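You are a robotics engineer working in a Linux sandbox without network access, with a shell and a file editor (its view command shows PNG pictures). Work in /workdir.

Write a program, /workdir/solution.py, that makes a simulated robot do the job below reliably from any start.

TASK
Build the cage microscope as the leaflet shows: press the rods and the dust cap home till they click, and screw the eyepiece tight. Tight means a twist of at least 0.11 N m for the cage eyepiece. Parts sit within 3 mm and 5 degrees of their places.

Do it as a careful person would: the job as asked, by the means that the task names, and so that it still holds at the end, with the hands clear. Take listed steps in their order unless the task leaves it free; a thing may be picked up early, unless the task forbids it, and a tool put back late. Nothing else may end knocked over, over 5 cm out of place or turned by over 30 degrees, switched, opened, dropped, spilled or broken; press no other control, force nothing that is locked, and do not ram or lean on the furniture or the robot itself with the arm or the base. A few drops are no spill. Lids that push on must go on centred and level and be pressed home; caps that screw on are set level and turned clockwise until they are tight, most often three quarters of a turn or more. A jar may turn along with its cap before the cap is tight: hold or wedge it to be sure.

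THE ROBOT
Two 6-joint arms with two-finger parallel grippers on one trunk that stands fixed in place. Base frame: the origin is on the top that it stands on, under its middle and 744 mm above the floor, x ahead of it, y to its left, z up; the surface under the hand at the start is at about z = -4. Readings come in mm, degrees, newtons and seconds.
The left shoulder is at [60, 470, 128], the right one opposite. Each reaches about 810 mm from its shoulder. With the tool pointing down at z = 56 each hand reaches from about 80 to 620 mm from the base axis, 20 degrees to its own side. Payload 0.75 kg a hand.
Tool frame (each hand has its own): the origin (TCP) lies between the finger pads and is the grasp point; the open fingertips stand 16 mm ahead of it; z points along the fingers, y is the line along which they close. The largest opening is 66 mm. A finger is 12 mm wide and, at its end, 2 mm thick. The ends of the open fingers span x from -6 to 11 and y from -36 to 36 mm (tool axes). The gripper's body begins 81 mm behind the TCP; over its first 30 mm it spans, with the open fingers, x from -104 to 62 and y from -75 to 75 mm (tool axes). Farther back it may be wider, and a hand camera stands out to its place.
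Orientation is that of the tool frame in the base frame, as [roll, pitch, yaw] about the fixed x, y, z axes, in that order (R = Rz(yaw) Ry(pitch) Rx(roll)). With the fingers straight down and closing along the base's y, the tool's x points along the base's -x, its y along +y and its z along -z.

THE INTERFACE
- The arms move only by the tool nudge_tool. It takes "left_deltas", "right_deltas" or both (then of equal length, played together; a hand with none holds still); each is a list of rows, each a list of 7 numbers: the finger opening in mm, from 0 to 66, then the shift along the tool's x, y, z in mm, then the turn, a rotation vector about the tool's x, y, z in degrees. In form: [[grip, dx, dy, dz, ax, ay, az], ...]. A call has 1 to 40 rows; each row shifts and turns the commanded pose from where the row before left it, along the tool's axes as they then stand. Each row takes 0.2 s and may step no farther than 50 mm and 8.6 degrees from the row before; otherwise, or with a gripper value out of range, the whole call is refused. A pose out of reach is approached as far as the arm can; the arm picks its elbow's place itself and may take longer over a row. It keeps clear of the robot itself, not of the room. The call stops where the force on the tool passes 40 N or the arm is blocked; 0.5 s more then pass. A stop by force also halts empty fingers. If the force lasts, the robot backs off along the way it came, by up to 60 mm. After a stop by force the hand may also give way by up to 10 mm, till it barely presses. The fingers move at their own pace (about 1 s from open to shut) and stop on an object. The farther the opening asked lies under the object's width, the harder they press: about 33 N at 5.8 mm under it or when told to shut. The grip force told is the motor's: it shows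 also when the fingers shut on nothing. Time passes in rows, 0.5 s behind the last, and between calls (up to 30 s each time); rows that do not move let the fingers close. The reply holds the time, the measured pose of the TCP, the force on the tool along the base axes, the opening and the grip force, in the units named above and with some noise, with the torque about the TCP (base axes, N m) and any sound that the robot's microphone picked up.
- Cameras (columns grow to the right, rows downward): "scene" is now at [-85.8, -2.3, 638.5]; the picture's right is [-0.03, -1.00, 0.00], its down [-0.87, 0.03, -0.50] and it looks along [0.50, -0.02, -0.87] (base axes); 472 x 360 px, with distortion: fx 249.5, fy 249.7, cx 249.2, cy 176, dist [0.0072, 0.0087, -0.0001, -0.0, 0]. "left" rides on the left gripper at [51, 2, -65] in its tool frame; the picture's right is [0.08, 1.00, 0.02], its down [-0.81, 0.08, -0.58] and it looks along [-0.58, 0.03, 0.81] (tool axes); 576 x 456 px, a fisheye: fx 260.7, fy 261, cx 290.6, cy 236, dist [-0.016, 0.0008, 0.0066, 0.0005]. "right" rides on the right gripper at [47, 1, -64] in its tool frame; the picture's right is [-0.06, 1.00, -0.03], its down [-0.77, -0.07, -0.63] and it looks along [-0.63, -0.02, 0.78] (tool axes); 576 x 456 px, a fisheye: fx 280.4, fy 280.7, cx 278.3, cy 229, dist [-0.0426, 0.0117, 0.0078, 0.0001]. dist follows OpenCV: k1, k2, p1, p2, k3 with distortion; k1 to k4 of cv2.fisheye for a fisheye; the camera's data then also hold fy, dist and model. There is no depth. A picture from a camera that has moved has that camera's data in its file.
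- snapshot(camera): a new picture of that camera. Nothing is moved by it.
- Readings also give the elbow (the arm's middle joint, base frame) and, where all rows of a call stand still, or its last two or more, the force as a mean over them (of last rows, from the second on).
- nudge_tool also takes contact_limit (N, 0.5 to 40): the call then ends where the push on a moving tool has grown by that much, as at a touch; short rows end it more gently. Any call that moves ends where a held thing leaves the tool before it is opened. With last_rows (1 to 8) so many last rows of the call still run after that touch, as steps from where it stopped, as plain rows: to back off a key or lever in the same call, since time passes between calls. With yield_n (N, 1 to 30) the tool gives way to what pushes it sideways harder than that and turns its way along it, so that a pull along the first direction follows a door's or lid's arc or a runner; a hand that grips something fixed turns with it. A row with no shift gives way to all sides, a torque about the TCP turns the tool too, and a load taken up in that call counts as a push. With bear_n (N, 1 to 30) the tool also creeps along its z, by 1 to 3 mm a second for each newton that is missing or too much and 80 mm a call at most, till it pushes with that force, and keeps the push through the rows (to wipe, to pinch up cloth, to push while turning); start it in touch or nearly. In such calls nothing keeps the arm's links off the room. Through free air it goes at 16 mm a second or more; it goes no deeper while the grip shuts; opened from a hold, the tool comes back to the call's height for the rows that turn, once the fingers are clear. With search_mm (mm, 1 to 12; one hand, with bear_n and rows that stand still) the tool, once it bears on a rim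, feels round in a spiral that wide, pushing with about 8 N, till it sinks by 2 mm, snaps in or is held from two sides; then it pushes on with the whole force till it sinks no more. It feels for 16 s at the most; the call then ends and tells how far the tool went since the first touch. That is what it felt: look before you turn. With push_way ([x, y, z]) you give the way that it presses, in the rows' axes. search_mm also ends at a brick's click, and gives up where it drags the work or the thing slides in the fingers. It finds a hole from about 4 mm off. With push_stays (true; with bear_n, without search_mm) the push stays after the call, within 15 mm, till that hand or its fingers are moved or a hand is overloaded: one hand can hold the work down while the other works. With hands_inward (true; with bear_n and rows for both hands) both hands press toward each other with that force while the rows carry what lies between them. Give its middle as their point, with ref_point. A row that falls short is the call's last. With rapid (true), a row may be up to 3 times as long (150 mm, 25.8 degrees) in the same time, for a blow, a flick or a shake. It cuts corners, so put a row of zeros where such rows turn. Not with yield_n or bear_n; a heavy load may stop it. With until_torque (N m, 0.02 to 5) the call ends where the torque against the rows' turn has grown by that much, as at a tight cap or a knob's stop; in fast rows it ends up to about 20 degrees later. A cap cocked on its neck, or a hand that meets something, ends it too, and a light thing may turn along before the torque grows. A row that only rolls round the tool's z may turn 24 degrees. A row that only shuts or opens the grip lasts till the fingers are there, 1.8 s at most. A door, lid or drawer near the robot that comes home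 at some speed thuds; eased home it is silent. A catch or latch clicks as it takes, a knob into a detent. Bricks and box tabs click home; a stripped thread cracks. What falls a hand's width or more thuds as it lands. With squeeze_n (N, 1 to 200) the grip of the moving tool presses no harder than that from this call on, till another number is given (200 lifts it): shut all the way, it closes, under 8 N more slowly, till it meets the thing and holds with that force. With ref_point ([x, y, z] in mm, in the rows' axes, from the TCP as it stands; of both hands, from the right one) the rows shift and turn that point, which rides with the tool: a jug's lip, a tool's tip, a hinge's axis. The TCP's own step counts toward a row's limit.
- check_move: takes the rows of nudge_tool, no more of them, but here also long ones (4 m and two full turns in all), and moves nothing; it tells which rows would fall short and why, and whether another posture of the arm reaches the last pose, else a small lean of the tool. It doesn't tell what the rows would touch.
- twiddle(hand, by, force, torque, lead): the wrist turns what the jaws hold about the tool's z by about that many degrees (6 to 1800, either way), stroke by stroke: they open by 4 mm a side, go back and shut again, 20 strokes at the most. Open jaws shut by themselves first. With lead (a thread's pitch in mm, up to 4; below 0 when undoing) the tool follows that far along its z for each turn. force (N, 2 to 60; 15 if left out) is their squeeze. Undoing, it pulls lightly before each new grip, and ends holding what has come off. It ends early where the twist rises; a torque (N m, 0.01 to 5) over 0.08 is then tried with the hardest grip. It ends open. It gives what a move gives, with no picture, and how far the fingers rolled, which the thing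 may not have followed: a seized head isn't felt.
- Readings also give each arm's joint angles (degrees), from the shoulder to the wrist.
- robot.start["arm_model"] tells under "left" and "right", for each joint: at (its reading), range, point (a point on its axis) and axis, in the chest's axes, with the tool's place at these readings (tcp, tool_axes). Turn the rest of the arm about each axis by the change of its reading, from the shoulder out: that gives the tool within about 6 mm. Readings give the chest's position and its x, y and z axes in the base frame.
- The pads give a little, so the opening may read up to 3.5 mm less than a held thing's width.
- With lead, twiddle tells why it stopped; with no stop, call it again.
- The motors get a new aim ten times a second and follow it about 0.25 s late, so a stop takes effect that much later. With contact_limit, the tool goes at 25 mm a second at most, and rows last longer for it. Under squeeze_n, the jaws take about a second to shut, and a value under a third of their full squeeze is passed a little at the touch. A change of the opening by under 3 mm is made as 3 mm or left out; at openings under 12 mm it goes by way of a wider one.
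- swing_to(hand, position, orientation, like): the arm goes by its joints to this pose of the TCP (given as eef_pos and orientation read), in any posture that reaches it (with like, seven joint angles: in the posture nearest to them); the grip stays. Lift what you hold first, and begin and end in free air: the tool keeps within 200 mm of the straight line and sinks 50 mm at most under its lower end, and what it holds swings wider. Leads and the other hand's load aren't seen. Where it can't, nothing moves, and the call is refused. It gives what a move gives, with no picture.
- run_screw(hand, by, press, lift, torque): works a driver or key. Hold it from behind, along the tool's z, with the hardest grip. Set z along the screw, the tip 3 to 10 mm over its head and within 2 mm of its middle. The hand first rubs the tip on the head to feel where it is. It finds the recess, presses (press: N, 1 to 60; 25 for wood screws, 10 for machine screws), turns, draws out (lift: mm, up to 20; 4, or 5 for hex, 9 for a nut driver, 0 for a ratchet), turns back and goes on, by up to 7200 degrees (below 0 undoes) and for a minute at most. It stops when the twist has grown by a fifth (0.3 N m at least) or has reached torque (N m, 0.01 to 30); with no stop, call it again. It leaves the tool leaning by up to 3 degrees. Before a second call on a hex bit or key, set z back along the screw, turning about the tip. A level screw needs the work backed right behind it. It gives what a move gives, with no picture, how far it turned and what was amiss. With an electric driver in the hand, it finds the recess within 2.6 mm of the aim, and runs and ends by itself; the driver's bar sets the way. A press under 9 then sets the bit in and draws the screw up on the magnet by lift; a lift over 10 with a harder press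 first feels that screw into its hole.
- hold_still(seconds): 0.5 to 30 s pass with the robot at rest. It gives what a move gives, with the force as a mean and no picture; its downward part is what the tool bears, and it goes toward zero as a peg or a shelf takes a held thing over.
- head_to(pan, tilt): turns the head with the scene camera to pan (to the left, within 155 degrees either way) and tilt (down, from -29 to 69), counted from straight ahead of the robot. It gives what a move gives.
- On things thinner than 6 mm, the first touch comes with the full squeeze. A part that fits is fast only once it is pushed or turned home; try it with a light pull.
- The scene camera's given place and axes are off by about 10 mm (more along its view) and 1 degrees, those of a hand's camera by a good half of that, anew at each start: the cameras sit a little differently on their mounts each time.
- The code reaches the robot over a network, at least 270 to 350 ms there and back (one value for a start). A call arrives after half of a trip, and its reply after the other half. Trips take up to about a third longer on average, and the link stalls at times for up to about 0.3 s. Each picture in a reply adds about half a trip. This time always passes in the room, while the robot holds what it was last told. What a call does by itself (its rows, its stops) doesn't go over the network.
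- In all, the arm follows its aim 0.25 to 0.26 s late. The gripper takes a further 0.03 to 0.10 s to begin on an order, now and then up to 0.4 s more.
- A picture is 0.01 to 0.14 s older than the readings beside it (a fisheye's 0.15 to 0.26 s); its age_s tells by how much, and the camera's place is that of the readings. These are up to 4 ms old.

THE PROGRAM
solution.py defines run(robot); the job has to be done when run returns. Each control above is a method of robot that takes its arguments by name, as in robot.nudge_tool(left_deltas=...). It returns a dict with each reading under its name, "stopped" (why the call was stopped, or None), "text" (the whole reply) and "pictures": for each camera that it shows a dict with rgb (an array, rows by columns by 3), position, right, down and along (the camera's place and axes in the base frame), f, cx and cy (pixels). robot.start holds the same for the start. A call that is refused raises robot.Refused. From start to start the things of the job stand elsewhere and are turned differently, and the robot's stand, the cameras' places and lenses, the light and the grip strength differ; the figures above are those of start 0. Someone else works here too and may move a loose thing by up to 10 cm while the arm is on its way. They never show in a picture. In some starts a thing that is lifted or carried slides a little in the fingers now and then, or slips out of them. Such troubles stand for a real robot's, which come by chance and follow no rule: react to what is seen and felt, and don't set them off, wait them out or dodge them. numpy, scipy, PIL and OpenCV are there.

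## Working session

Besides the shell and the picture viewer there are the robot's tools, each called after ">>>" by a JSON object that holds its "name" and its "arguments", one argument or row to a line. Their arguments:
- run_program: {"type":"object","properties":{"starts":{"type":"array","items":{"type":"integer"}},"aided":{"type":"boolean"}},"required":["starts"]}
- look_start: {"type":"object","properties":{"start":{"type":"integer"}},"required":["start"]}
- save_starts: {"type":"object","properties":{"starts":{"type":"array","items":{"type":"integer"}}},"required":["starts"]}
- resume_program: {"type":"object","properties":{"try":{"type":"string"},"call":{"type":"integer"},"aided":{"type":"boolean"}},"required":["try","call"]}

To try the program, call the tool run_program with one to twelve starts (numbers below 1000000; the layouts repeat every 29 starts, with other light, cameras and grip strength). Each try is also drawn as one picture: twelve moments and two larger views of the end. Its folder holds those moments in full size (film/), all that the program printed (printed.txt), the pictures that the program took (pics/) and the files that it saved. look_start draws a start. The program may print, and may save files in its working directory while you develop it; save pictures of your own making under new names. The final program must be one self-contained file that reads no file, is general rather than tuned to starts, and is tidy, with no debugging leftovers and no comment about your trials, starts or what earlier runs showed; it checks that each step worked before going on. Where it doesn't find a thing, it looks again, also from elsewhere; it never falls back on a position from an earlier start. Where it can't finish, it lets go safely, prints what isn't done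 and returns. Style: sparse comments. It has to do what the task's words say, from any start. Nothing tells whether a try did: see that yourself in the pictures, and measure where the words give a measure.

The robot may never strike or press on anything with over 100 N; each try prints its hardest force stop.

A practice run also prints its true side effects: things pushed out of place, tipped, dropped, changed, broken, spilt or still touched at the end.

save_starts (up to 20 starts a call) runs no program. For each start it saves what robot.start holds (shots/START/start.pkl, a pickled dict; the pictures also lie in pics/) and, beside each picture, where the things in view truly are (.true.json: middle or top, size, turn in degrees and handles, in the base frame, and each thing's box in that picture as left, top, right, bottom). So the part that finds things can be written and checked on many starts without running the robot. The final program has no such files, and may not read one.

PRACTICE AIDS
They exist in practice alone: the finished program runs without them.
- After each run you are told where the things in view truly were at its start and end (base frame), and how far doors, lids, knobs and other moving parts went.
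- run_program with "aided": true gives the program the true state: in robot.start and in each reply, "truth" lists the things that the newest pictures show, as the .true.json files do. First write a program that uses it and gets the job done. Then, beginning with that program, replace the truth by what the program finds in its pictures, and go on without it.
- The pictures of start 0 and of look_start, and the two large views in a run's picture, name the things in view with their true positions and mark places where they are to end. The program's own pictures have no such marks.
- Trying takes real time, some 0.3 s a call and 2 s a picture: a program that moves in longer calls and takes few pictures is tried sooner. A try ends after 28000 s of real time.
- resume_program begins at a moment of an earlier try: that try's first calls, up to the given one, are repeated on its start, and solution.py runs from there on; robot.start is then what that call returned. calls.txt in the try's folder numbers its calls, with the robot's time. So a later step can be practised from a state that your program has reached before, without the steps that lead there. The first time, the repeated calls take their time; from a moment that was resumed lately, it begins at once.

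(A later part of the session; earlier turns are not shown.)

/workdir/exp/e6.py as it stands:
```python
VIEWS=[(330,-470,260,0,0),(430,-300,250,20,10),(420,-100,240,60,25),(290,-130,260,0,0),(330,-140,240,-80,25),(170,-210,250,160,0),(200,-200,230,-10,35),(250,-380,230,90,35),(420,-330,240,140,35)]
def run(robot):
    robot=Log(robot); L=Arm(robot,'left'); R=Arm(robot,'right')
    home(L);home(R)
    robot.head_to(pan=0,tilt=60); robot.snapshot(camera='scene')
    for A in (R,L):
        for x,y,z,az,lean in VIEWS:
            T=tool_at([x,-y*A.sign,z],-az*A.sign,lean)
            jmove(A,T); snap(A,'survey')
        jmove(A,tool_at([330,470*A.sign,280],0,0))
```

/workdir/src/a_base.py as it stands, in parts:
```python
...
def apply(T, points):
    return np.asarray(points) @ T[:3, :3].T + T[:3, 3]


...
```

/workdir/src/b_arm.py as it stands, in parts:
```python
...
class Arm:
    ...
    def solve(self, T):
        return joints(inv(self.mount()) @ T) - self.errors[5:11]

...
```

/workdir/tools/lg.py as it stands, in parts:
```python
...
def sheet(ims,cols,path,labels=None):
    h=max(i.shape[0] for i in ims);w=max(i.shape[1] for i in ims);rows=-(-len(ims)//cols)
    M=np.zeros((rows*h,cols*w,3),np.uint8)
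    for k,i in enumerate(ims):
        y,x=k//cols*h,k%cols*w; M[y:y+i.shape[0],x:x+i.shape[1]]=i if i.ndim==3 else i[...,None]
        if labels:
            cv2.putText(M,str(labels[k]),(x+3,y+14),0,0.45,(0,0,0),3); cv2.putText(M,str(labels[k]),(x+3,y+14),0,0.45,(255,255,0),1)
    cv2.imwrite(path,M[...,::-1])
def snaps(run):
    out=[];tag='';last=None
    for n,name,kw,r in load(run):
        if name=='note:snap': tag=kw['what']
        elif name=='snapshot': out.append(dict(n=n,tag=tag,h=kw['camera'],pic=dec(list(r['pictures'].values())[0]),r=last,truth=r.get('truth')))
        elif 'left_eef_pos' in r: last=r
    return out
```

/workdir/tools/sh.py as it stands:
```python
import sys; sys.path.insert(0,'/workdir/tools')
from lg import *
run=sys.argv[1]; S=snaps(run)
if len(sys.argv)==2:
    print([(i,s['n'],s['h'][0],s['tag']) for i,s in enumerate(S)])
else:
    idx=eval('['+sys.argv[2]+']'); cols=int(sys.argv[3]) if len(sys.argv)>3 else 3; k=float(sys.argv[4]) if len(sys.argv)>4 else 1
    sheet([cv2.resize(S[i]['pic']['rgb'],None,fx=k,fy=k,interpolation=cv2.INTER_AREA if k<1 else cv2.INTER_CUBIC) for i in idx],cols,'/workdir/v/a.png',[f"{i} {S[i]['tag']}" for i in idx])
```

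>>> {"name": "run_program", "arguments": {
  "starts": [0,1,2,3,9,11,12,16,21,23,27,28],
  "aided": true
}}

```text
start 0: the program ran to its end; ended at 106 s after 42 calls; force stops 0; side effects: none; picture: runs/011_start0/film.png
truly, at the start (base frame, mm): cage base middle [292.0, -13.0, 9.0], turned 78.0 degrees; lamp puck middle [513.0, -328.0, 12.0], turned 165.0 degrees; cage plate middle [130.0, -213.0, 3.0], turned 85.0 degrees; target cell middle [173.0, -55.0, 6.0], turned 25.0 degrees; short spacer tube middle [480.0, 37.0, 7.0], turned -81.0 degrees; cage plate middle [209.0, -318.0, 3.0], turned 131.0 degrees; objective cell middle [404.0, 14.0, 6.0], turned -140.0 degrees; long spacer tube middle [324.0, -186.0, 13.0], turned -116.0 degrees; head plate middle [206.0, -151.0, 5.0], turned 122.0 degrees; cage rod middle [205.0, 215.0, 67.0], turned -163.0 degrees; cage rod middle [239.0, 184.0, 67.0], turned 69.0 degrees; cage rod middle [274.0, 153.0, 67.0], turned 59.0 degrees; cage rod middle [309.0, 122.0, 67.0], turned 88.0 degrees; cage eyepiece middle [534.0, 163.0, 12.0], turned -51.0 degrees; dust cap middle [428.0, -236.0, 4.0], turned 103.0 degrees; rod stand middle [257.0, 168.0, 11.0], turned -132.0 degrees
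truly, at the end (base frame, mm): cage base middle [292.0, -13.0, 9.0], turned 78.0 degrees; lamp puck middle [513.0, -328.0, 12.0], turned 165.0 degrees; cage plate middle [130.0, -213.0, 3.0], turned 85.0 degrees; target cell middle [173.0, -55.0, 6.0], turned 25.0 degrees; short spacer tube middle [480.0, 37.0, 7.0], turned -81.0 degrees; cage plate middle [209.0, -318.0, 3.0], turned 131.0 degrees; objective cell middle [404.0, 14.0, 6.0], turned -140.0 degrees; long spacer tube middle [324.0, -186.0, 13.0], turned -116.0 degrees; head plate middle [206.0, -151.0, 5.0], turned 122.0 degrees; cage rod middle [205.0, 215.0, 67.0], turned -163.0 degrees; cage rod middle [239.0, 184.0, 67.0], turned 69.0 degrees; cage rod middle [274.0, 153.0, 67.0], turned 59.0 degrees; cage rod middle [309.0, 122.0, 67.0], turned 88.0 degrees; cage eyepiece middle [534.0, 163.0, 12.0], turned -51.0 degrees; dust cap middle [428.0, -236.0, 4.0], turned 103.0 degrees; expander lens middle [334.0, 463.0, 42.0], turned -82.0 degrees

start 1: the program crashed; ended at 5 s after 5 calls; force stops 0; side effects: none; picture: runs/011_start1/film.png
truly, at the start (base frame, mm): cage base middle [300.0, -51.0, 8.0], turned -166.0 degrees; lamp puck middle [204.0, 189.0, 11.0], turned -50.0 degrees; cage plate middle [150.0, -135.0, 2.0], turned -63.0 degrees; target cell middle [107.0, 189.0, 5.0], turned -2.0 degrees; short spacer tube middle [252.0, -159.0, 6.0], turned 120.0 degrees; cage plate middle [21.0, -167.0, 2.0], turned -17.0 degrees; objective cell middle [270.0, 280.0, 5.0], turned 55.0 degrees; long spacer tube middle [375.0, -288.0, 12.0], turned -87.0 degrees; head plate middle [399.0, -228.0, 4.0], turned -114.0 degrees; cage rod middle [101.0, 112.0, 65.0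], turned -104.0 degrees; cage rod middle [146.0, 116.0, 65.0], turned -65.0 degrees; cage rod middle [192.0, 116.0, 65.0], turned -90.0 degrees; cage rod middle [236.0, 119.0, 65.0], turned -87.0 degrees; cage eyepiece middle [92.0, -200.0, 11.0], turned -72.0 degrees; dust cap middle [201.0, -254.0, 3.0], turned 2.0 degrees; cage parts tray middle [517.0, -453.0, 14.0], turned -127.0 degrees
truly, at the end (base frame, mm): cage base middle [300.0, -51.0, 8.0], turned -166.0 degrees; lamp puck middle [204.0, 189.0, 11.0], turned -50.0 degrees; cage plate middle [150.0, -135.0, 2.0], turned -63.0 degrees; target cell middle [107.0, 189.0, 5.0], turned -2.0 degrees; short spacer tube middle [252.0, -159.0, 6.0], turned 120.0 degrees; cage plate middle [21.0, -167.0, 2.0], turned -17.0 degrees; objective cell middle [270.0, 280.0, 5.0], turned 55.0 degrees; long spacer tube middle [375.0, -288.0, 12.0], turned -87.0 degrees; head plate middle [399.0, -228.0, 4.0], turned -114.0 degrees; cage rod middle [101.0, 112.0, 65.0], turned -104.0 degrees; cage rod middle [146.0, 116.0, 65.0], turned -65.0 degrees; cage rod middle [192.0, 116.0, 65.0], turned -90.0 degrees; cage rod middle [236.0, 119.0, 65.0], turned -87.0 degrees; cage eyepiece middle [92.0, -200.0, 11.0], turned -72.0 degrees; dust cap middle [201.0, -254.0, 3.0], turned 2.0 degrees; steering mirror middle [324.0, 448.0, 40.0], turned -103.0 degrees
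Traceback (most recent call last):
  File "solution.py", line 242, in run
    jmove(A,T); snap(A,'survey')
    ~~~~~^^^^^
  File "solution.py", line 229, in jmove
    q=A.solve(T); A.follow(np.linspace(A.q,q,int(abs(q-A.q).max()/6)+2)[1:])
                  ~~~~~~~~^^^^^^^^^^^^^^^^^^^^^^^^^^^^^^^^^^^^^^^^^^^^^^^^^^
  File "solution.py", line 168, in follow
    self.send(aims, wait, **options)
    ~~~~~~~~~^^^^^^^^^^^^^^^^^^^^^^^
  File "solution.py", line 147, in send
    self.read(self.robot.nudge_tool(**{self.side + '_deltas': rows[i:i + 40]}, **options))
              ~~~~~~~~~~~~~~~~~~~~~^^^^^^^^^^^^^^^^^^^^^^^^^^^^^^^^^^^^^^^^^^^^^^^^^^^^^^
  File "solution.py", line 217, in call
    rep=getattr(s.r,name)(**kw); s.n+=1; s.last=rep; s.dump(name,kw,rep); return rep
Refused: 66.1 is not a number from 0 to 66

start 2: the program ran to its end; ended at 107 s after 42 calls; force stops 0; side effects: none; picture: runs/011_start2/film.png
truly, at the start (base frame, mm): cage base middle [280.0, 17.0, 7.0], turned 178.0 degrees; lamp puck middle [287.0, -266.0, 10.0], turned 168.0 degrees; cage plate middle [408.0, -70.0, 1.0], turned -89.0 degrees; target cell middle [382.0, 240.0, 4.0], turned -116.0 degrees; short spacer tube middle [374.0, -131.0, 5.0], turned 148.0 degrees; cage plate middle [483.0, 119.0, 1.0], turned 46.0 degrees; objective cell middle [458.0, 335.0, 4.0], turned 54.0 degrees; long spacer tube middle [218.0, -223.0, 11.0], turned 34.0 degrees; head plate middle [363.0, -249.0, 4.0], turned 35.0 degrees; cage rod middle [233.0, 185.0, 65.0], turned -53.0 degrees; cage rod middle [279.0, 175.0, 65.0], turned -99.0 degrees; cage rod middle [324.0, 166.0, 65.0], turned -101.0 degrees; cage rod middle [369.0, 156.0, 65.0], turned -144.0 degrees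; cage eyepiece middle [314.0, 323.0, 10.0], turned 76.0 degrees; dust cap middle [302.0, 237.0, 2.0], turned 87.0 degrees; cage parts tray middle [547.0, -447.0, 11.0], turned -114.0 degrees
truly, at the end (base frame, mm): cage base middle [280.0, 17.0, 7.0], turned 178.0 degrees; lamp puck middle [287.0, -266.0, 10.0], turned 168.0 degrees; cage plate middle [408.0, -70.0, 1.0], turned -89.0 degrees; target cell middle [382.0, 240.0, 4.0], turned -116.0 degrees; short spacer tube middle [374.0, -131.0, 5.0], turned 148.0 degrees; cage plate middle [483.0, 119.0, 1.0], turned 46.0 degrees; objective cell middle [458.0, 335.0, 4.0], turned 54.0 degrees; long spacer tube middle [218.0, -223.0, 11.0], turned 34.0 degrees; head plate middle [363.0, -249.0, 4.0], turned 35.0 degrees; cage rod middle [233.0, 185.0, 65.0], turned -53.0 degrees; cage rod middle [279.0, 175.0, 65.0], turned -99.0 degrees; cage rod middle [324.0, 166.0, 65.0], turned -101.0 degrees; cage rod middle [369.0, 156.0, 65.0], turned -144.0 degrees; cage eyepiece middle [314.0, 323.0, 10.0], turned 76.0 degrees; dust cap middle [302.0, 237.0, 2.0], turned 87.0 degrees; steering mirror middle [368.0, 497.0, 44.0], turned -74.0 degrees

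start 3: the program ran to its end; ended at 107 s after 42 calls; force stops 0; side effects: none; picture: runs/011_start3/film.png
truly, at the start (base frame, mm): cage base middle [269.0, -130.0, 9.0], turned 89.0 degrees; lamp puck middle [173.0, -29.0, 12.0], turned -124.0 degrees; cage plate middle [374.0, -23.0, 3.0], turned -94.0 degrees; target cell middle [437.0, 172.0, 6.0], turned -100.0 degrees; short spacer tube middle [357.0, -232.0, 7.0], turned 175.0 degrees; cage plate middle [194.0, -258.0, 3.0], turned -100.0 degrees; objective cell middle [127.0, -183.0, 6.0], turned -92.0 degrees; long spacer tube middle [462.0, -119.0, 13.0], turned 57.0 degrees; head plate middle [224.0, -349.0, 6.0], turned 12.0 degrees; cage rod middle [266.0, 128.0, 67.0], turned -107.0 degrees; cage rod middle [306.0, 105.0, 68.0], turned -122.0 degrees; cage rod middle [347.0, 79.0, 68.0], turned -96.0 degrees; cage rod middle [385.0, 55.0, 68.0], turned -122.0 degrees; cage eyepiece middle [402.0, -140.0, 12.0], turned -163.0 degrees; dust cap middle [180.0, 106.0, 4.0], turned -174.0 degrees; rod stand middle [326.0, 90.0, 11.0], turned -122.0 degrees
truly, at the end (base frame, mm): cage base middle [269.0, -130.0, 9.0], turned 89.0 degrees; lamp puck middle [173.0, -29.0, 12.0], turned -124.0 degrees; cage plate middle [374.0, -23.0, 3.0], turned -94.0 degrees; target cell middle [437.0, 172.0, 6.0], turned -100.0 degrees; short spacer tube middle [357.0, -232.0, 7.0], turned 175.0 degrees; cage plate middle [194.0, -258.0, 3.0], turned -100.0 degrees; objective cell middle [127.0, -183.0, 6.0], turned -92.0 degrees; long spacer tube middle [462.0, -119.0, 13.0], turned 57.0 degrees; head plate middle [224.0, -349.0, 6.0], turned 12.0 degrees; cage rod middle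 [266.0, 128.0, 67.0], turned -107.0 degrees; cage rod middle [306.0, 105.0, 68.0], turned -122.0 degrees; cage rod middle [347.0, 79.0, 68.0], turned -96.0 degrees; cage rod middle [385.0, 55.0, 68.0], turned -122.0 degrees; cage eyepiece middle [402.0, -140.0, 12.0], turned -163.0 degrees; dust cap middle [180.0, 106.0, 4.0], turned -174.0 degrees; steering mirror middle [283.0, 398.0, 43.0], turned -92.0 degrees

start 9: the program crashed; ended at 5 s after 5 calls; force stops 0; side effects: none; picture: runs/011_start9/film.png
truly, at the start (base frame, mm): cage base middle [298.0, 41.0, 8.0], turned 6.0 degrees; lamp puck middle [327.0, -51.0, 11.0], turned 105.0 degrees; cage plate middle [265.0, -153.0, 2.0], turned 32.0 degrees; target cell middle [373.0, 236.0, 5.0], turned -1.0 degrees; short spacer tube middle [414.0, 81.0, 6.0], turned 76.0 degrees; cage plate middle [160.0, -32.0, 2.0], turned -150.0 degrees; objective cell middle [311.0, 296.0, 5.0], turned 167.0 degrees; long spacer tube middle [129.0, -157.0, 12.0], turned 162.0 degrees; head plate middle [369.0, -157.0, 5.0], turned 76.0 degrees; cage rod middle [268.0, 151.0, 67.0], turned -177.0 degrees; cage rod middle [316.0, 163.0, 67.0], turned -121.0 degrees; cage rod middle [360.0, 172.0, 67.0], turned -159.0 degrees; cage rod middle [407.0, 184.0, 67.0], turned 162.0 degrees; cage eyepiece middle [394.0, 321.0, 11.0], turned 75.0 degrees; dust cap middle [102.0, -277.0, 3.0], turned -79.0 degrees; phase plate middle [418.0, 434.0, 26.0], turned -82.0 degrees
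truly, at the end (base frame, mm): cage base middle [298.0, 41.0, 8.0], turned 6.0 degrees; lamp puck middle [327.0, -51.0, 11.0], turned 105.0 degrees; cage plate middle [265.0, -153.0, 2.0], turned 32.0 degrees; target cell middle [373.0, 236.0, 5.0], turned -1.0 degrees; short spacer tube middle [414.0, 81.0, 6.0], turned 76.0 degrees; cage plate middle [160.0, -32.0, 2.0], turned -150.0 degrees; objective cell middle [311.0, 296.0, 5.0], turned 167.0 degrees; long spacer tube middle [129.0, -157.0, 12.0], turned 162.0 degrees; head plate middle [369.0, -157.0, 5.0], turned 76.0 degrees; cage rod middle [268.0, 151.0, 67.0], turned -177.0 degrees; cage rod middle [316.0, 163.0, 67.0], turned -121.0 degrees; cage rod middle [360.0, 172.0, 67.0], turned -159.0 degrees; cage rod middle [407.0, 184.0, 67.0], turned 162.0 degrees; cage eyepiece middle [394.0, 321.0, 11.0], turned 75.0 degrees; dust cap middle [102.0, -277.0, 3.0], turned -79.0 degrees; steering mirror middle [269.0, 519.0, 45.0], turned -78.0 degrees
Traceback (most recent call last):
  File "solution.py", line 242, in run
    jmove(A,T); snap(A,'survey')
    ~~~~~^^^^^
  File "solution.py", line 229, in jmove
    q=A.solve(T); A.follow(np.linspace(A.q,q,int(abs(q-A.q).max()/6)+2)[1:])
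                  ~~~~~~~~^^^^^^^^^^^^^^^^^^^^^^^^^^^^^^^^^^^^^^^^^^^^^^^^^^
  File "solution.py", line 168, in follow
    self.send(aims, wait, **options)
    ~~~~~~~~~^^^^^^^^^^^^^^^^^^^^^^^
  File "solution.py", line 147, in send
    self.read(self.robot.nudge_tool(**{self.side + '_deltas': rows[i:i + 40]}, **options))
              ~~~~~~~~~~~~~~~~~~~~~^^^^^^^^^^^^^^^^^^^^^^^^^^^^^^^^^^^^^^^^^^^^^^^^^^^^^^
  File "solution.py", line 217, in call
    rep=getattr(s.r,name)(**kw); s.n+=1; s.last=rep; s.dump(name,kw,rep); return rep
Refused: 66.1 is not a number from 0 to 66

start 11: the program crashed; ended at 5 s after 5 calls; force stops 0; side effects: none; picture: runs/011_start11/film.png
truly, at the start (base frame, mm): cage base middle [253.0, -26.0, 12.0], turned -64.0 degrees; lamp puck middle [351.0, -210.0, 15.0], turned 103.0 degrees; cage plate middle [375.0, -112.0, 5.0], turned -17.0 degrees; target cell middle [443.0, 287.0, 9.0], turned 137.0 degrees; short spacer tube middle [405.0, 192.0, 10.0], turned 101.0 degrees; cage plate middle [273.0, -274.0, 5.0], turned -116.0 degrees; objective cell middle [245.0, 243.0, 9.0], turned 176.0 degrees; long spacer tube middle [420.0, 35.0, 16.0], turned 118.0 degrees; head plate middle [463.0, -56.0, 8.0], turned -75.0 degrees; cage rod middle [195.0, 168.0, 72.0], turned -77.0 degrees; cage rod middle [236.0, 148.0, 72.0], turned -140.0 degrees; cage rod middle [284.0, 135.0, 72.0], turned -70.0 degrees; cage rod middle [331.0, 113.0, 72.0], turned -110.0 degrees; cage eyepiece middle [348.0, -307.0, 15.0], turned -43.0 degrees; dust cap middle [108.0, -123.0, 7.0], turned 22.0 degrees; cage parts tray middle [531.0, -412.0, 18.0], turned -102.0 degrees
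truly, at the end (base frame, mm): cage base middle [253.0, -26.0, 12.0], turned -64.0 degrees; lamp puck middle [351.0, -210.0, 15.0], turned 103.0 degrees; cage plate middle [375.0, -112.0, 5.0], turned -17.0 degrees; target cell middle [443.0, 287.0, 9.0], turned 137.0 degrees; short spacer tube middle [405.0, 192.0, 10.0], turned 101.0 degrees; cage plate middle [273.0, -274.0, 5.0], turned -116.0 degrees; objective cell middle [245.0, 243.0, 9.0], turned 176.0 degrees; long spacer tube middle [420.0, 35.0, 16.0], turned 118.0 degrees; head plate middle [463.0, -56.0, 8.0], turned -75.0 degrees; cage rod middle [195.0, 168.0, 72.0], turned -77.0 degrees; cage rod middle [236.0, 148.0, 72.0], turned -140.0 degrees; cage rod middle [284.0, 135.0, 72.0], turned -70.0 degrees; cage rod middle [331.0, 113.0, 72.0], turned -110.0 degrees; cage eyepiece middle [348.0, -307.0, 15.0], turned -43.0 degrees; dust cap middle [108.0, -123.0, 7.0], turned 22.0 degrees; steering mirror middle [343.0, 524.0, 50.0], turned -94.0 degrees
Traceback (most recent call last):
  File "solution.py", line 242, in run
    jmove(A,T); snap(A,'survey')
    ~~~~~^^^^^
  File "solution.py", line 229, in jmove
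    q=A.solve(T); A.follow(np.linspace(A.q,q,int(abs(q-A.q).max()/6)+2)[1:])
                  ~~~~~~~~^^^^^^^^^^^^^^^^^^^^^^^^^^^^^^^^^^^^^^^^^^^^^^^^^^
  File "solution.py", line 168, in follow
    self.send(aims, wait, **options)
    ~~~~~~~~~^^^^^^^^^^^^^^^^^^^^^^^
  File "solution.py", line 147, in send
    self.read(self.robot.nudge_tool(**{self.side + '_deltas': rows[i:i + 40]}, **options))
              ~~~~~~~~~~~~~~~~~~~~~^^^^^^^^^^^^^^^^^^^^^^^^^^^^^^^^^^^^^^^^^^^^^^^^^^^^^^
  File "solution.py", line 217, in call
    rep=getattr(s.r,name)(**kw); s.n+=1; s.last=rep; s.dump(name,kw,rep); return rep
Refused: 66.1 is not a number from 0 to 66

start 12: the program ran to its end; ended at 107 s after 42 calls; force stops 0; side effects: none; picture: runs/011_start12/film.png
truly, at the start (base frame, mm): cage base middle [413.0, 18.0, 5.0], turned 90.0 degrees; lamp puck middle [509.0, -106.0, 8.0], turned -36.0 degrees; cage plate middle [147.0, -169.0, -1.0], turned 113.0 degrees; target cell middle [306.0, -5.0, 2.0], turned -115.0 degrees; short spacer tube middle [180.0, 166.0, 3.0], turned 138.0 degrees; cage plate middle [422.0, -232.0, -1.0], turned 86.0 degrees; objective cell middle [179.0, 44.0, 2.0], turned -150.0 degrees; long spacer tube middle [523.0, -283.0, 9.0], turned -156.0 degrees; head plate middle [491.0, 217.0, 2.0], turned 16.0 degrees; cage rod middle [318.0, 132.0, 57.0], turned 24.0 degrees; cage rod middle [360.0, 128.0, 57.0], turned -79.0 degrees; cage rod middle [399.0, 131.0, 57.0], turned 114.0 degrees; cage rod middle [441.0, 130.0, 57.0], turned 127.0 degrees; cage eyepiece middle [343.0, -218.0, 8.0], turned -54.0 degrees; dust cap middle [399.0, -85.0, 0.0], turned -130.0 degrees; rod stand middle [380.0, 130.0,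 7.0], turned -90.0 degrees
truly, at the end (base frame, mm): cage base middle [413.0, 18.0, 5.0], turned 90.0 degrees; lamp puck middle [509.0, -106.0, 8.0], turned -36.0 degrees; cage plate middle [147.0, -169.0, -1.0], turned 113.0 degrees; target cell middle [306.0, -5.0, 2.0], turned -115.0 degrees; short spacer tube middle [180.0, 166.0, 3.0], turned 138.0 degrees; cage plate middle [422.0, -232.0, -1.0], turned 86.0 degrees; objective cell middle [179.0, 44.0, 2.0], turned -150.0 degrees; long spacer tube middle [523.0, -283.0, 9.0], turned -156.0 degrees; head plate middle [491.0, 217.0, 2.0], turned 16.0 degrees; cage rod middle [318.0, 132.0, 57.0], turned 24.0 degrees; cage rod middle [360.0, 128.0, 57.0], turned -79.0 degrees; cage rod middle [399.0, 131.0, 57.0], turned 114.0 degrees; cage rod middle [441.0, 130.0, 57.0], turned 127.0 degrees; cage eyepiece middle [343.0, -218.0, 8.0], turned -54.0 degrees; dust cap middle [399.0, -85.0, 0.0], turned -130.0 degrees; steering mirror middle [311.0, 489.0, 38.0], turned -88.0 degrees

start 16: the program ran to its end; ended at 105 s after 42 calls; force stops 0; side effects: none; picture: runs/011_start16/film.png
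truly, at the start (base frame, mm): cage base middle [343.0, -204.0, 11.0], turned 80.0 degrees; lamp puck middle [366.0, 100.0, 14.0], turned 79.0 degrees; cage plate middle [216.0, -284.0, 5.0], turned 137.0 degrees; target cell middle [474.0, 9.0, 8.0], turned 24.0 degrees; short spacer tube middle [248.0, -522.0, 9.0], turned 156.0 degrees; cage plate middle [452.0, -326.0, 5.0], turned 159.0 degrees; objective cell middle [150.0, -237.0, 8.0], turned -130.0 degrees; long spacer tube middle [315.0, -489.0, 15.0], turned -162.0 degrees; head plate middle [103.0, -331.0, 7.0], turned 71.0 degrees; cage rod middle [175.0, -84.0, 66.0], turned -19.0 degrees; cage rod middle [219.0, -70.0, 66.0], turned -33.0 degrees; cage rod middle [259.0, -55.0, 66.0], turned 171.0 degrees; cage rod middle [300.0, -38.0, 66.0], turned 100.0 degrees; cage eyepiece middle [389.0, -388.0, 14.0], turned 109.0 degrees; dust cap middle [495.0, -144.0, 6.0], turned -155.0 degrees; expander lens middle [309.0, 295.0, 43.0], turned -100.0 degrees
truly, at the end (base frame, mm): cage base middle [343.0, -204.0, 11.0], turned 80.0 degrees; lamp puck middle [366.0, 100.0, 14.0], turned 79.0 degrees; cage plate middle [216.0, -284.0, 5.0], turned 137.0 degrees; target cell middle [474.0, 9.0, 8.0], turned 24.0 degrees; short spacer tube middle [248.0, -522.0, 9.0], turned 156.0 degrees; cage plate middle [452.0, -326.0, 5.0], turned 159.0 degrees; objective cell middle [150.0, -237.0, 8.0], turned -130.0 degrees; long spacer tube middle [315.0, -489.0, 15.0], turned -162.0 degrees; head plate middle [103.0, -331.0, 7.0], turned 71.0 degrees; cage rod middle [175.0, -84.0, 66.0], turned -19.0 degrees; cage rod middle [219.0, -70.0, 66.0], turned -33.0 degrees; cage rod middle [259.0, -55.0, 66.0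], turned 171.0 degrees; cage rod middle [300.0, -38.0, 66.0], turned 100.0 degrees; cage eyepiece middle [389.0, -388.0, 14.0], turned 109.0 degrees; dust cap middle [495.0, -144.0, 6.0], turned -155.0 degrees; steering mirror middle [255.0, 305.0, 43.0], turned -100.0 degrees

start 21: the program ran to its end; ended at 109 s after 42 calls; force stops 0; side effects: none; picture: runs/011_start21/film.png
truly, at the start (base frame, mm): cage base middle [312.0, 12.0, 4.0], turned 15.0 degrees; lamp puck middle [188.0, -290.0, 6.0], turned 80.0 degrees; cage plate middle [415.0, -287.0, -2.0], turned 9.0 degrees; target cell middle [488.0, 201.0, 1.0], turned 4.0 degrees; short spacer tube middle [314.0, -106.0, 2.0], turned 98.0 degrees; cage plate middle [69.0, -86.0, -2.0], turned -162.0 degrees; objective cell middle [92.0, 235.0, 1.0], turned -105.0 degrees; long spacer tube middle [372.0, 297.0, 7.0], turned 59.0 degrees; head plate middle [224.0, -231.0, 0.0], turned -30.0 degrees; cage rod middle [282.0, 169.0, 58.0], turned -137.0 degrees; cage rod middle [326.0, 172.0, 58.0], turned -91.0 degrees; cage rod middle [371.0, 169.0, 58.0], turned -95.0 degrees; cage rod middle [412.0, 166.0, 58.0], turned -120.0 degrees; cage eyepiece middle [451.0, -64.0, 6.0], turned 44.0 degrees; dust cap middle [181.0, -81.0, -1.0], turned 18.0 degrees; rod stand middle [349.0, 170.0, 5.0], turned -91.0 degrees
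truly, at the end (base frame, mm): cage base middle [312.0, 12.0, 4.0], turned 15.0 degrees; lamp puck middle [188.0, -290.0, 6.0], turned 80.0 degrees; cage plate middle [415.0, -287.0, -2.0], turned 9.0 degrees; target cell middle [488.0, 201.0, 1.0], turned 4.0 degrees; short spacer tube middle [314.0, -106.0, 2.0], turned 98.0 degrees; cage plate middle [69.0, -86.0, -2.0], turned -162.0 degrees; objective cell middle [92.0, 235.0, 1.0], turned -105.0 degrees; long spacer tube middle [372.0, 297.0, 7.0], turned 59.0 degrees; head plate middle [224.0, -231.0, 0.0], turned -30.0 degrees; cage rod middle [282.0, 169.0, 58.0], turned -137.0 degrees; cage rod middle [326.0, 172.0, 58.0], turned -91.0 degrees; cage rod middle [371.0, 169.0, 58.0], turned -95.0 degrees; cage rod middle [412.0, 166.0, 58.0], turned -120.0 degrees; cage eyepiece middle [451.0, -64.0, 6.0], turned 44.0 degrees; dust cap middle [181.0, -81.0, -1.0], turned 18.0 degrees; steering mirror middle [316.0, 525.0, 36.0], turned -110.0 degrees

start 23: the program crashed; ended at 6 s after 5 calls; force stops 0; side effects: none; picture: runs/011_start23/film.png
truly, at the start (base frame, mm): cage base middle [262.0, -52.0, 3.0], turned 171.0 degrees; lamp puck middle [41.0, -160.0, 6.0], turned -133.0 degrees; cage plate middle [56.0, -255.0, -3.0], turned -126.0 degrees; target cell middle [410.0, -304.0, 0.0], turned -144.0 degrees; short spacer tube middle [399.0, -96.0, 1.0], turned 136.0 degrees; cage plate middle [202.0, -275.0, -3.0], turned 51.0 degrees; objective cell middle [180.0, -141.0, 0.0], turned 18.0 degrees; long spacer tube middle [109.0, 218.0, 7.0], turned 129.0 degrees; head plate middle [275.0, -354.0, 0.0], turned -136.0 degrees; cage rod middle [223.0, 80.0, 58.0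], turned -87.0 degrees; cage rod middle [267.0, 69.0, 58.0], turned -85.0 degrees; cage rod middle [308.0, 59.0, 58.0], turned -50.0 degrees; cage rod middle [352.0, 49.0, 58.0], turned -69.0 degrees; cage eyepiece middle [315.0, -192.0, 6.0], turned 158.0 degrees; dust cap middle [415.0, 59.0, -2.0], turned 76.0 degrees; rod stand middle [288.0, 62.0, 5.0], turned -104.0 degrees
truly, at the end (base frame, mm): cage base middle [262.0, -52.0, 3.0], turned 171.0 degrees; lamp puck middle [41.0, -160.0, 6.0], turned -133.0 degrees; cage plate middle [56.0, -255.0, -3.0], turned -126.0 degrees; target cell middle [410.0, -304.0, 0.0], turned -144.0 degrees; short spacer tube middle [399.0, -96.0, 1.0], turned 136.0 degrees; cage plate middle [202.0, -275.0, -3.0], turned 51.0 degrees; objective cell middle [180.0, -141.0, 0.0], turned 18.0 degrees; long spacer tube middle [109.0, 218.0, 7.0], turned 129.0 degrees; head plate middle [275.0, -354.0, 0.0], turned -136.0 degrees; cage rod middle [223.0, 80.0, 58.0], turned -87.0 degrees; cage rod middle [267.0, 69.0, 58.0], turned -85.0 degrees; cage rod middle [308.0, 59.0, 58.0], turned -50.0 degrees; cage rod middle [352.0, 49.0, 58.0], turned -69.0 degrees; cage eyepiece middle [315.0, -192.0, 6.0], turned 158.0 degrees; dust cap middle [415.0, 59.0, -2.0], turned 76.0 degrees; steering mirror middle [283.0, 390.0, 37.0], turned -93.0 degrees
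Traceback (most recent call last):
  File "solution.py", line 242, in run
    jmove(A,T); snap(A,'survey')
    ~~~~~^^^^^
  File "solution.py", line 229, in jmove
    q=A.solve(T); A.follow(np.linspace(A.q,q,int(abs(q-A.q).max()/6)+2)[1:])
                  ~~~~~~~~^^^^^^^^^^^^^^^^^^^^^^^^^^^^^^^^^^^^^^^^^^^^^^^^^^
  File "solution.py", line 168, in follow
    self.send(aims, wait, **options)
    ~~~~~~~~~^^^^^^^^^^^^^^^^^^^^^^^
  File "solution.py", line 147, in send
    self.read(self.robot.nudge_tool(**{self.side + '_deltas': rows[i:i + 40]}, **options))
              ~~~~~~~~~~~~~~~~~~~~~^^^^^^^^^^^^^^^^^^^^^^^^^^^^^^^^^^^^^^^^^^^^^^^^^^^^^^
  File "solution.py", line 217, in call
    rep=getattr(s.r,name)(**kw); s.n+=1; s.last=rep; s.dump(name,kw,rep); return rep
Refused: 66.1 is not a number from 0 to 66

start 27: the program ran to its end; ended at 105 s after 42 calls; force stops 0; side effects: none; picture: runs/011_start27/film.png
truly, at the start (base frame, mm): cage base middle [291.0, 58.0, 4.0], turned -173.0 degrees; lamp puck middle [93.0, 29.0, 7.0], turned 156.0 degrees; cage plate middle [501.0, -171.0, -2.0], turned 57.0 degrees; target cell middle [252.0, -138.0, 1.0], turned 17.0 degrees; short spacer tube middle [380.0, 358.0, 2.0], turned 52.0 degrees; cage plate middle [431.0, -43.0, -2.0], turned 47.0 degrees; objective cell middle [351.0, 244.0, 1.0], turned -7.0 degrees; long spacer tube middle [247.0, -245.0, 9.0], turned -61.0 degrees; head plate middle [129.0, -209.0, 1.0], turned 19.0 degrees; cage rod middle [216.0, 202.0, 64.0], turned -121.0 degrees; cage rod middle [268.0, 192.0, 64.0], turned -101.0 degrees; cage rod middle [310.0, 183.0, 64.0], turned -133.0 degrees; cage rod middle [362.0, 173.0, 64.0], turned -101.0 degrees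; cage eyepiece middle [296.0, 348.0, 7.0], turned 159.0 degrees; dust cap middle [344.0, -205.0, -1.0], turned -18.0 degrees; phase plate middle [441.0, 417.0, 20.0], turned -78.0 degrees
truly, at the end (base frame, mm): cage base middle [291.0, 58.0, 4.0], turned -173.0 degrees; lamp puck middle [93.0, 29.0, 7.0], turned 156.0 degrees; cage plate middle [501.0, -171.0, -2.0], turned 57.0 degrees; target cell middle [252.0, -138.0, 1.0], turned 17.0 degrees; short spacer tube middle [380.0, 358.0, 2.0], turned 52.0 degrees; cage plate middle [431.0, -43.0, -2.0], turned 47.0 degrees; objective cell middle [351.0, 244.0, 1.0], turned -7.0 degrees; long spacer tube middle [247.0, -245.0, 9.0], turned -61.0 degrees; head plate middle [129.0, -209.0, 1.0], turned 19.0 degrees; cage rod middle [216.0, 202.0, 64.0], turned -121.0 degrees; cage rod middle [268.0, 192.0, 64.0], turned -101.0 degrees; cage rod middle [310.0, 183.0, 64.0], turned -133.0 degrees; cage rod middle [362.0, 173.0, 64.0], turned -101.0 degrees; cage eyepiece middle [296.0, 348.0, 7.0], turned 159.0 degrees; dust cap middle [344.0, -205.0, -1.0], turned -18.0 degrees; steering mirror middle [285.0, 509.0, 36.0], turned -70.0 degrees

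start 28: the program ran to its end; ended at 106 s after 42 calls; force stops 0; side effects: none; picture: runs/011_start28/film.png
truly, at the start (base frame, mm): cage base middle [463.0, 365.0, 5.0], turned 96.0 degrees; lamp puck middle [455.0, -230.0, 8.0], turned -99.0 degrees; cage plate middle [475.0, -150.0, -1.0], turned -47.0 degrees; target cell middle [234.0, 266.0, 2.0], turned 174.0 degrees; short spacer tube middle [354.0, 296.0, 3.0], turned 23.0 degrees; cage plate middle [325.0, 55.0, -1.0], turned 121.0 degrees; objective cell middle [198.0, -264.0, 2.0], turned 65.0 degrees; long spacer tube middle [392.0, 9.0, 9.0], turned 61.0 degrees; head plate middle [238.0, -12.0, 2.0], turned -25.0 degrees; cage rod middle [249.0, 163.0, 64.0], turned -129.0 degrees; cage rod middle [299.0, 164.0, 64.0], turned -90.0 degrees; cage rod middle [344.0, 165.0, 64.0], turned -91.0 degrees; cage rod middle [392.0, 164.0, 64.0], turned -91.0 degrees; cage eyepiece middle [418.0, 61.0, 8.0], turned -117.0 degrees; dust cap middle [376.0, -247.0, 0.0], turned 149.0 degrees; steering mirror middle [312.0, 556.0, 39.0], turned -87.0 degrees
truly, at the end (base frame, mm): cage base middle [463.0, 365.0, 5.0], turned 96.0 degrees; lamp puck middle [455.0, -230.0, 8.0], turned -99.0 degrees; cage plate middle [475.0, -150.0, -1.0], turned -47.0 degrees; target cell middle [234.0, 266.0, 2.0], turned 174.0 degrees; short spacer tube middle [354.0, 296.0, 3.0], turned 23.0 degrees; cage plate middle [325.0, 55.0, -1.0], turned 121.0 degrees; objective cell middle [198.0, -264.0, 2.0], turned 65.0 degrees; long spacer tube middle [392.0, 9.0, 9.0], turned 61.0 degrees; head plate middle [238.0, -12.0, 2.0], turned -25.0 degrees; cage rod middle [249.0, 163.0,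 64.0], turned -129.0 degrees; cage rod middle [299.0, 164.0, 64.0], turned -90.0 degrees; cage rod middle [344.0, 165.0, 64.0], turned -91.0 degrees; cage rod middle [392.0, 164.0, 64.0], turned -91.0 degrees; cage eyepiece middle [418.0, 61.0, 8.0], turned -117.0 degrees; dust cap middle [376.0, -247.0, 0.0], turned 149.0 degrees; steering mirror middle [312.0, 556.0, 39.0], turned -87.0 degrees
```

```bash
cd /workdir && python3 tools/sh.py runs/011_start12 1,2,3,4,5,6,7,8,9,10,11,12 4 0.75
```

```text
(no output)
```

View /workdir/v/a.png

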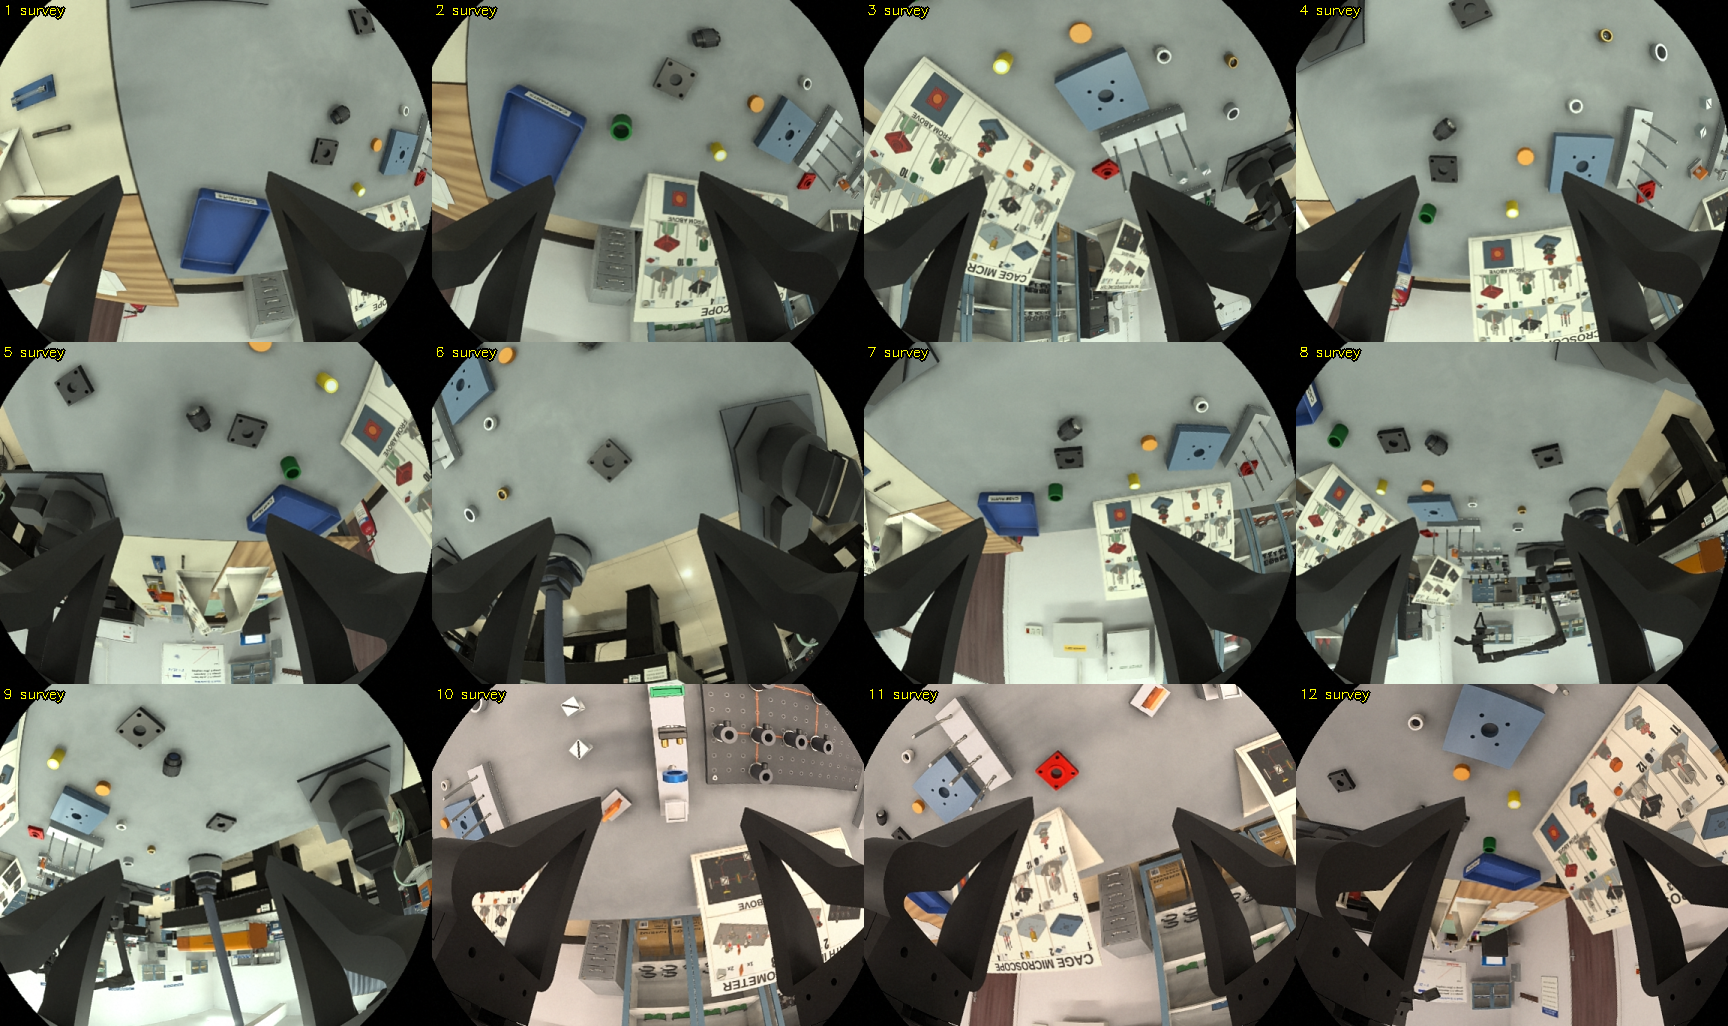

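```bash
cd /workdir && cat > src/c_parts.py <<'EOF'
# ---------------------------------------------------------------- parts

def circle(x, y, radius, z, spacing):
    a = np.linspace(0, 2 * np.pi, int(max(8, 2 * np.pi * radius / spacing)), endpoint=False)
    return np.c_[x + radius * np.cos(a), y + radius * np.sin(a), z + 0 * a, -np.sin(a), np.cos(a), 0 * a]


def segment(a, b, spacing):
    way = np.subtract(b, a)
    n = int(norm(way) / spacing) + 1
    return np.c_[a + np.outer((np.arange(n) + .5) / n, way), np.tile(way / norm(way), (n, 1))]


class Shape:
    """Stacked solids (radius or half sides, bottom, top) with the rims of their bores (x, y, radius, z)."""

    def __init__(self, solids, bores=(), colour=None, face=-1):
        self.solids, self.bores, self.colour = solids, bores, colour
        self.outline, _, self.face = solids[face]
        self.height = solids[-1][2]
        self.radius = max(norm(size) for size, _, _ in solids)
        self.width = 2 * max(np.min(size) for size, _, _ in solids)
        self.period = 0 if np.isscalar(self.outline) else 90 if np.ptp(self.outline) == 0 else 180

    def edges(self, eye, spacing):
        """Points and directions of the edges and of the outline that is seen from `eye`."""
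        lines = [circle(*bore, spacing) for bore in self.bores if bore[2] > .6 * spacing]
        for size, bottom, top in self.solids:
            levels = (bottom, top) if top - bottom > 2 else (top,)
            if np.isscalar(size):
                lines += [circle(0, 0, size, z, spacing) for z in levels]
                a = np.arctan2(eye[1], eye[0]) + np.arccos(size / max(size, norm(eye[:2]))) * np.array([-1, 1])
                corners = size * np.c_[np.cos(a), np.sin(a)]
            else:
                corners = CORNERS * size
                lines += [segment([*corners[i - 1], z], [*corners[i], z], spacing) for i in range(4) for z in levels]
            lines += [segment([*c, bottom], [*c, top], spacing) for c in corners if len(levels) > 1]
        return np.vstack(lines)

    def hides(self, eye, points):
        way, hidden = eye - points + 1e-9, np.zeros(len(points), bool)
        for size, bottom, top in self.solids:
            half = np.broadcast_to(size, 2) - .05
            ends = (np.array([[*-half, bottom + .05], [*half, top - .05]])[:, None] - points) / way
            enter, leave = ends.min(0).max(1), ends.max(0).min(1)
            if np.isscalar(size):
                a, b = (way[:, :2] ** 2).sum(1), (way[:, :2] * points[:, :2]).sum(1)
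                root = np.sqrt(np.maximum(b * b - a * ((points[:, :2] ** 2).sum(1) - half[0] ** 2), 0))
                enter, leave = np.maximum(enter, (-b - root) / a), np.minimum(leave, (-b + root) / a)
            hidden |= np.maximum(enter, 0) < np.minimum(leave, 1)
        return hidden

    def distance(self, points):
        gaps = []
        for size, bottom, top in self.solids:
            aside = norm(points[:, :2], axis=1, keepdims=True) if np.isscalar(size) else abs(points[:, :2])
            out = np.c_[aside - size, np.maximum(bottom - points[:, 2], points[:, 2] - top)]
            gaps.append(norm(np.maximum(out, 0), axis=1) + np.minimum(out.max(1), 0))
        return np.min(gaps, 0)


def rod_holes(radius, z):
    return [(x, y, radius, z) for x, y in 20 * CORNERS]


# Colours: logarithms of brightness, red over green and blue over green beside the table's, from and to.
CORNERS = np.array([[1, 1], [-1, 1], [-1, -1], [1, -1]])
CELL = [(9.5, 0, 6), (12.5, 6, 17), (11.5, 17, 18)], [(0, 0, 8.5, 18)]
SHAPES = {
    'base': Shape([((60, 60), 0, 24)], [(0, 0, 13.1, 24), *rod_holes(3.3, 24)], [(-.6, .2), (-.4, -.1), (.1, .35)]),
    'rod stand': Shape([((25, 87.5), 0, 28)], (), [(-.05, .8), (-.08, .08), (-.08, .08)]),
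    'lamp': Shape([(12.5, 0, 30)], (), [(-.3, .9), (-.05, .3), (-2, -.15)]),
    'plate': Shape([((27, 27), 0, 12)], [(0, 0, 10.1, 12), *rod_holes(3.7, 12)], [(-2.5, -.2), (-.15, .15), (-.15, .15)]),
    'target cell': Shape(*CELL, [(.1, .9), (-.1, .1), (-.1, .1)]),
    'short tube': Shape([(18, 0, 20)], [(0, 0, 13.1, 20)], [(-.1, .8), (-.1, .1), (-.1, .15)]),
    'objective': Shape(*CELL, [(-.9, .5), (.05, .35), (-1.2, -.2)]),
    'long tube': Shape([(18, 0, 32)], [(0, 0, 13.1, 32)], [(-2, .2), (-2.5, -.35), (-1.2, -.1)]),
    'head plate': Shape([((27, 27), 0, 12), (14, 12, 17)], [(0, 0, 9.5, 17), *rod_holes(3.7, 12)],
                        [(-2, .2), (.7, 3), (-.5, .4)], face=0),
    'eyepiece': Shape([(9, 0, 6), (15, 6, 31), (12, 31, 40)], (), [(-2.5, -.4), (-.2, .2), (-.2, .2)]),
    'dust cap': Shape([(15.5, 0, 13), (14.5, 13, 14)], (), [(-.5, .5), (.2, .9), (-1.5, -.35)]),
    'rod': Shape([(3, 0, 128)]),
}


class Part:
    """A thing with its pose on the table or, while it has a holder, in that arm's tool frame."""

    scale = 1.

    def __init__(self, name, local, holder=None):
        self.name, self.shape, self.local, self.holder = name, SHAPES[name], local, holder

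    def pose(self, picture=None):
        return self.holder.pose(picture and picture.q) @ self.local if self.holder else self.local

    def frame(self, picture=None):
        return self.pose(picture) * [self.scale, self.scale, self.scale, 1]

    def at(self, z):
        return apply(self.frame(), [0, 0, z])

    def middle(self):
        return self.at(self.shape.height / 2)

    def tilt(self):
        return np.degrees(np.arccos(np.clip(self.pose()[2, 2], -1, 1)))

    def distance(self, points):
        return self.shape.distance(apply(inv(self.frame()), points)) * self.scale


EOF
cat > src/d_vision.py <<'EOF'
# ---------------------------------------------------------------- pictures

class Picture:
    """A fisheye picture of a hand camera."""

    def __init__(self, arm, data):
        self.arm, self.q = arm, arm.q.copy()
        self.f, self.centre = np.array([data['f'], data['fy']]), np.array([data['cx'], data['cy']])
        self.lens = np.r_[data['dist'][::-1], 1]
        self.image = cv2.GaussianBlur(data['rgb'].astype(np.float32), (0, 0), .7)
        lit = np.argwhere(self.image.max(2) > 45)[:, ::-1]
        clear = cv2.fillConvexPoly(np.zeros(self.image.shape[:2], np.uint8), cv2.convexHull(lit.astype(np.int32)), 1)
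        for piece in finger_pieces(arm.opening):
            cv2.fillConvexPoly(clear, cv2.convexHull(self.project(piece, inv(arm.eye())).astype(np.int32)), 0)
        self.clear = cv2.erode(clear, np.ones((7, 7)), borderValue=0)

    def pose(self):
        return self.arm.pose(self.q) @ self.arm.eye()

    def project(self, points, T=None):
        P = apply(inv(self.pose()) if T is None else T, points)
        r = np.hypot(P[..., 0], P[..., 1]) + 1e-9
        angle = np.minimum(np.arctan2(r, P[..., 2]), 1.5)
        return P[..., :2] * (angle * np.polyval(self.lens, angle ** 2) / r)[..., None] * self.f + self.centre

    def outline(self, part, others=()):
        """The part's edge points that should show, their pixels and the normals there."""
        camera, frame = self.pose(), part.frame(self)
        T = inv(camera) @ frame
        eye = inv(T)[:3, 3]
        lines = part.shape.edges(eye, 3 * norm(eye - [0, 0, part.shape.height / 2]) / self.f[0])
        lines = lines[sample(self.clear, self.project(lines[None, :, :3], T))[0] > 0]
        for other in {part, *others}:
            back = inv(other.frame(self))
            lines = lines[~other.shape.hides(apply(back, camera[:3, 3]), apply(back @ frame, lines[:, :3]))]
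        pixels = self.project(lines[:, :3], T)
        along = self.project(lines[:, :3] + .05 * lines[:, 3:], T) - pixels
        return lines[:, :3], pixels, along[:, ::-1] * [1, -1] / (norm(along, axis=1, keepdims=True) + 1e-12)

    def match(self, part, reach, others=()):
        """Pairs the part's edge points with the picture's edges up to `reach` pixels from them."""
        points, pixels, normals = self.outline(part, others)
        if not len(points):
            return Match(self, part, points, pixels, normals, np.zeros(0))
        steps = np.arange(-reach - .75, reach + .76, .25)
        across = pixels[:, None] + normals[:, None] * steps[:, None]
        profile = sum(sample(self.image, across + k * normals[:, None, ::-1] * [1, -1], cv2.INTER_CUBIC)
                      for k in (-1, 0, 1)) / 3
        slope = norm(profile[:, 4:] - profile[:, :-4], axis=2)
        before, here, after, steps = slope[:, :-2], slope[:, 1:-1], slope[:, 2:], steps[3:-3]
        peaks = (here >= before) & (here > after)
        best = np.arange(len(points)), np.argmax(peaks * np.sqrt(here) * np.exp(-(steps / reach) ** 2), 1)
        bend = np.minimum(before + after - 2 * here, -1e-6)
        offset = (steps + np.clip((before - after) / bend / 8, -.2, .2))[best]
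        weights = (peaks * here ** 2 / (here ** 2 + 6 ** 2))[best]
        return Match(self, part, points, pixels + normals * offset[:, None], normals, weights)


class Match(namedtuple('Match', 'picture part points pixels normals weights')):
    def misses(self):
        seen = self.picture.project(apply(self.part.frame(self.picture), self.points))
        return ((seen - self.pixels) * self.normals).sum(1)


def sample(image, pixels, mode=cv2.INTER_LINEAR):
    return cv2.remap(image, pixels.astype(np.float32), None, mode)


def improve(assign, x, spread, matches, noise):
    """A robust least-squares step for the unknowns x, which `assign` puts into effect."""
    def misses(x):
        assign(x * spread)
        return np.concatenate([m.misses() for m in matches]) / noise

    miss, step = misses(x), 0 * x
    J = np.array([misses(x + 1e-3 * e) - miss for e in np.eye(len(x))]).T / 1e-3
    trust = np.concatenate([m.weights for m in matches])
    for slack in (3, 2, 1.5, 1, 1, 1):
        weighted = J.T * trust / (1 + ((miss + J @ step) / slack) ** 2) ** 1.5
        step = -np.linalg.solve(weighted @ J + np.eye(len(x)), weighted @ miss + x)
    assign((x + step) * spread)
    return x + step


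EOF
python3 - <<'EOF'
import sys; sys.path[:0]=['tools','exp']
from lg import *
C=snaps(5); D=snaps('runs/011_start12'); E=snaps('runs/011_start21')
g=lambda im:(255*(im/255.)**.5).astype(np.uint8)
def ruled(im,x0,y0,w,h,k):
    o=cv2.resize(g(im[y0:y0+h,x0:x0+w]),None,fx=k,fy=k,interpolation=cv2.INTER_CUBIC)
    for x in range(-(-x0//50)*50,x0+w,50): cv2.putText(o,'|%d'%x,(int((x-x0+.5)*k)-2,12),0,.4,(255,0,0))
    for y in range(-(-y0//50)*50,y0+h,50): cv2.putText(o,'-%d'%y,(0,int((y-y0+.5)*k)+4),0,.4,(255,0,0))
    return o
sheet([ruled(s['pic']['rgb'],0,110,576,346,1.5) for s in (C[0],C[3],D[10],D[1])],2,'v/a.png')
EOF
```

```text
(no output)
```

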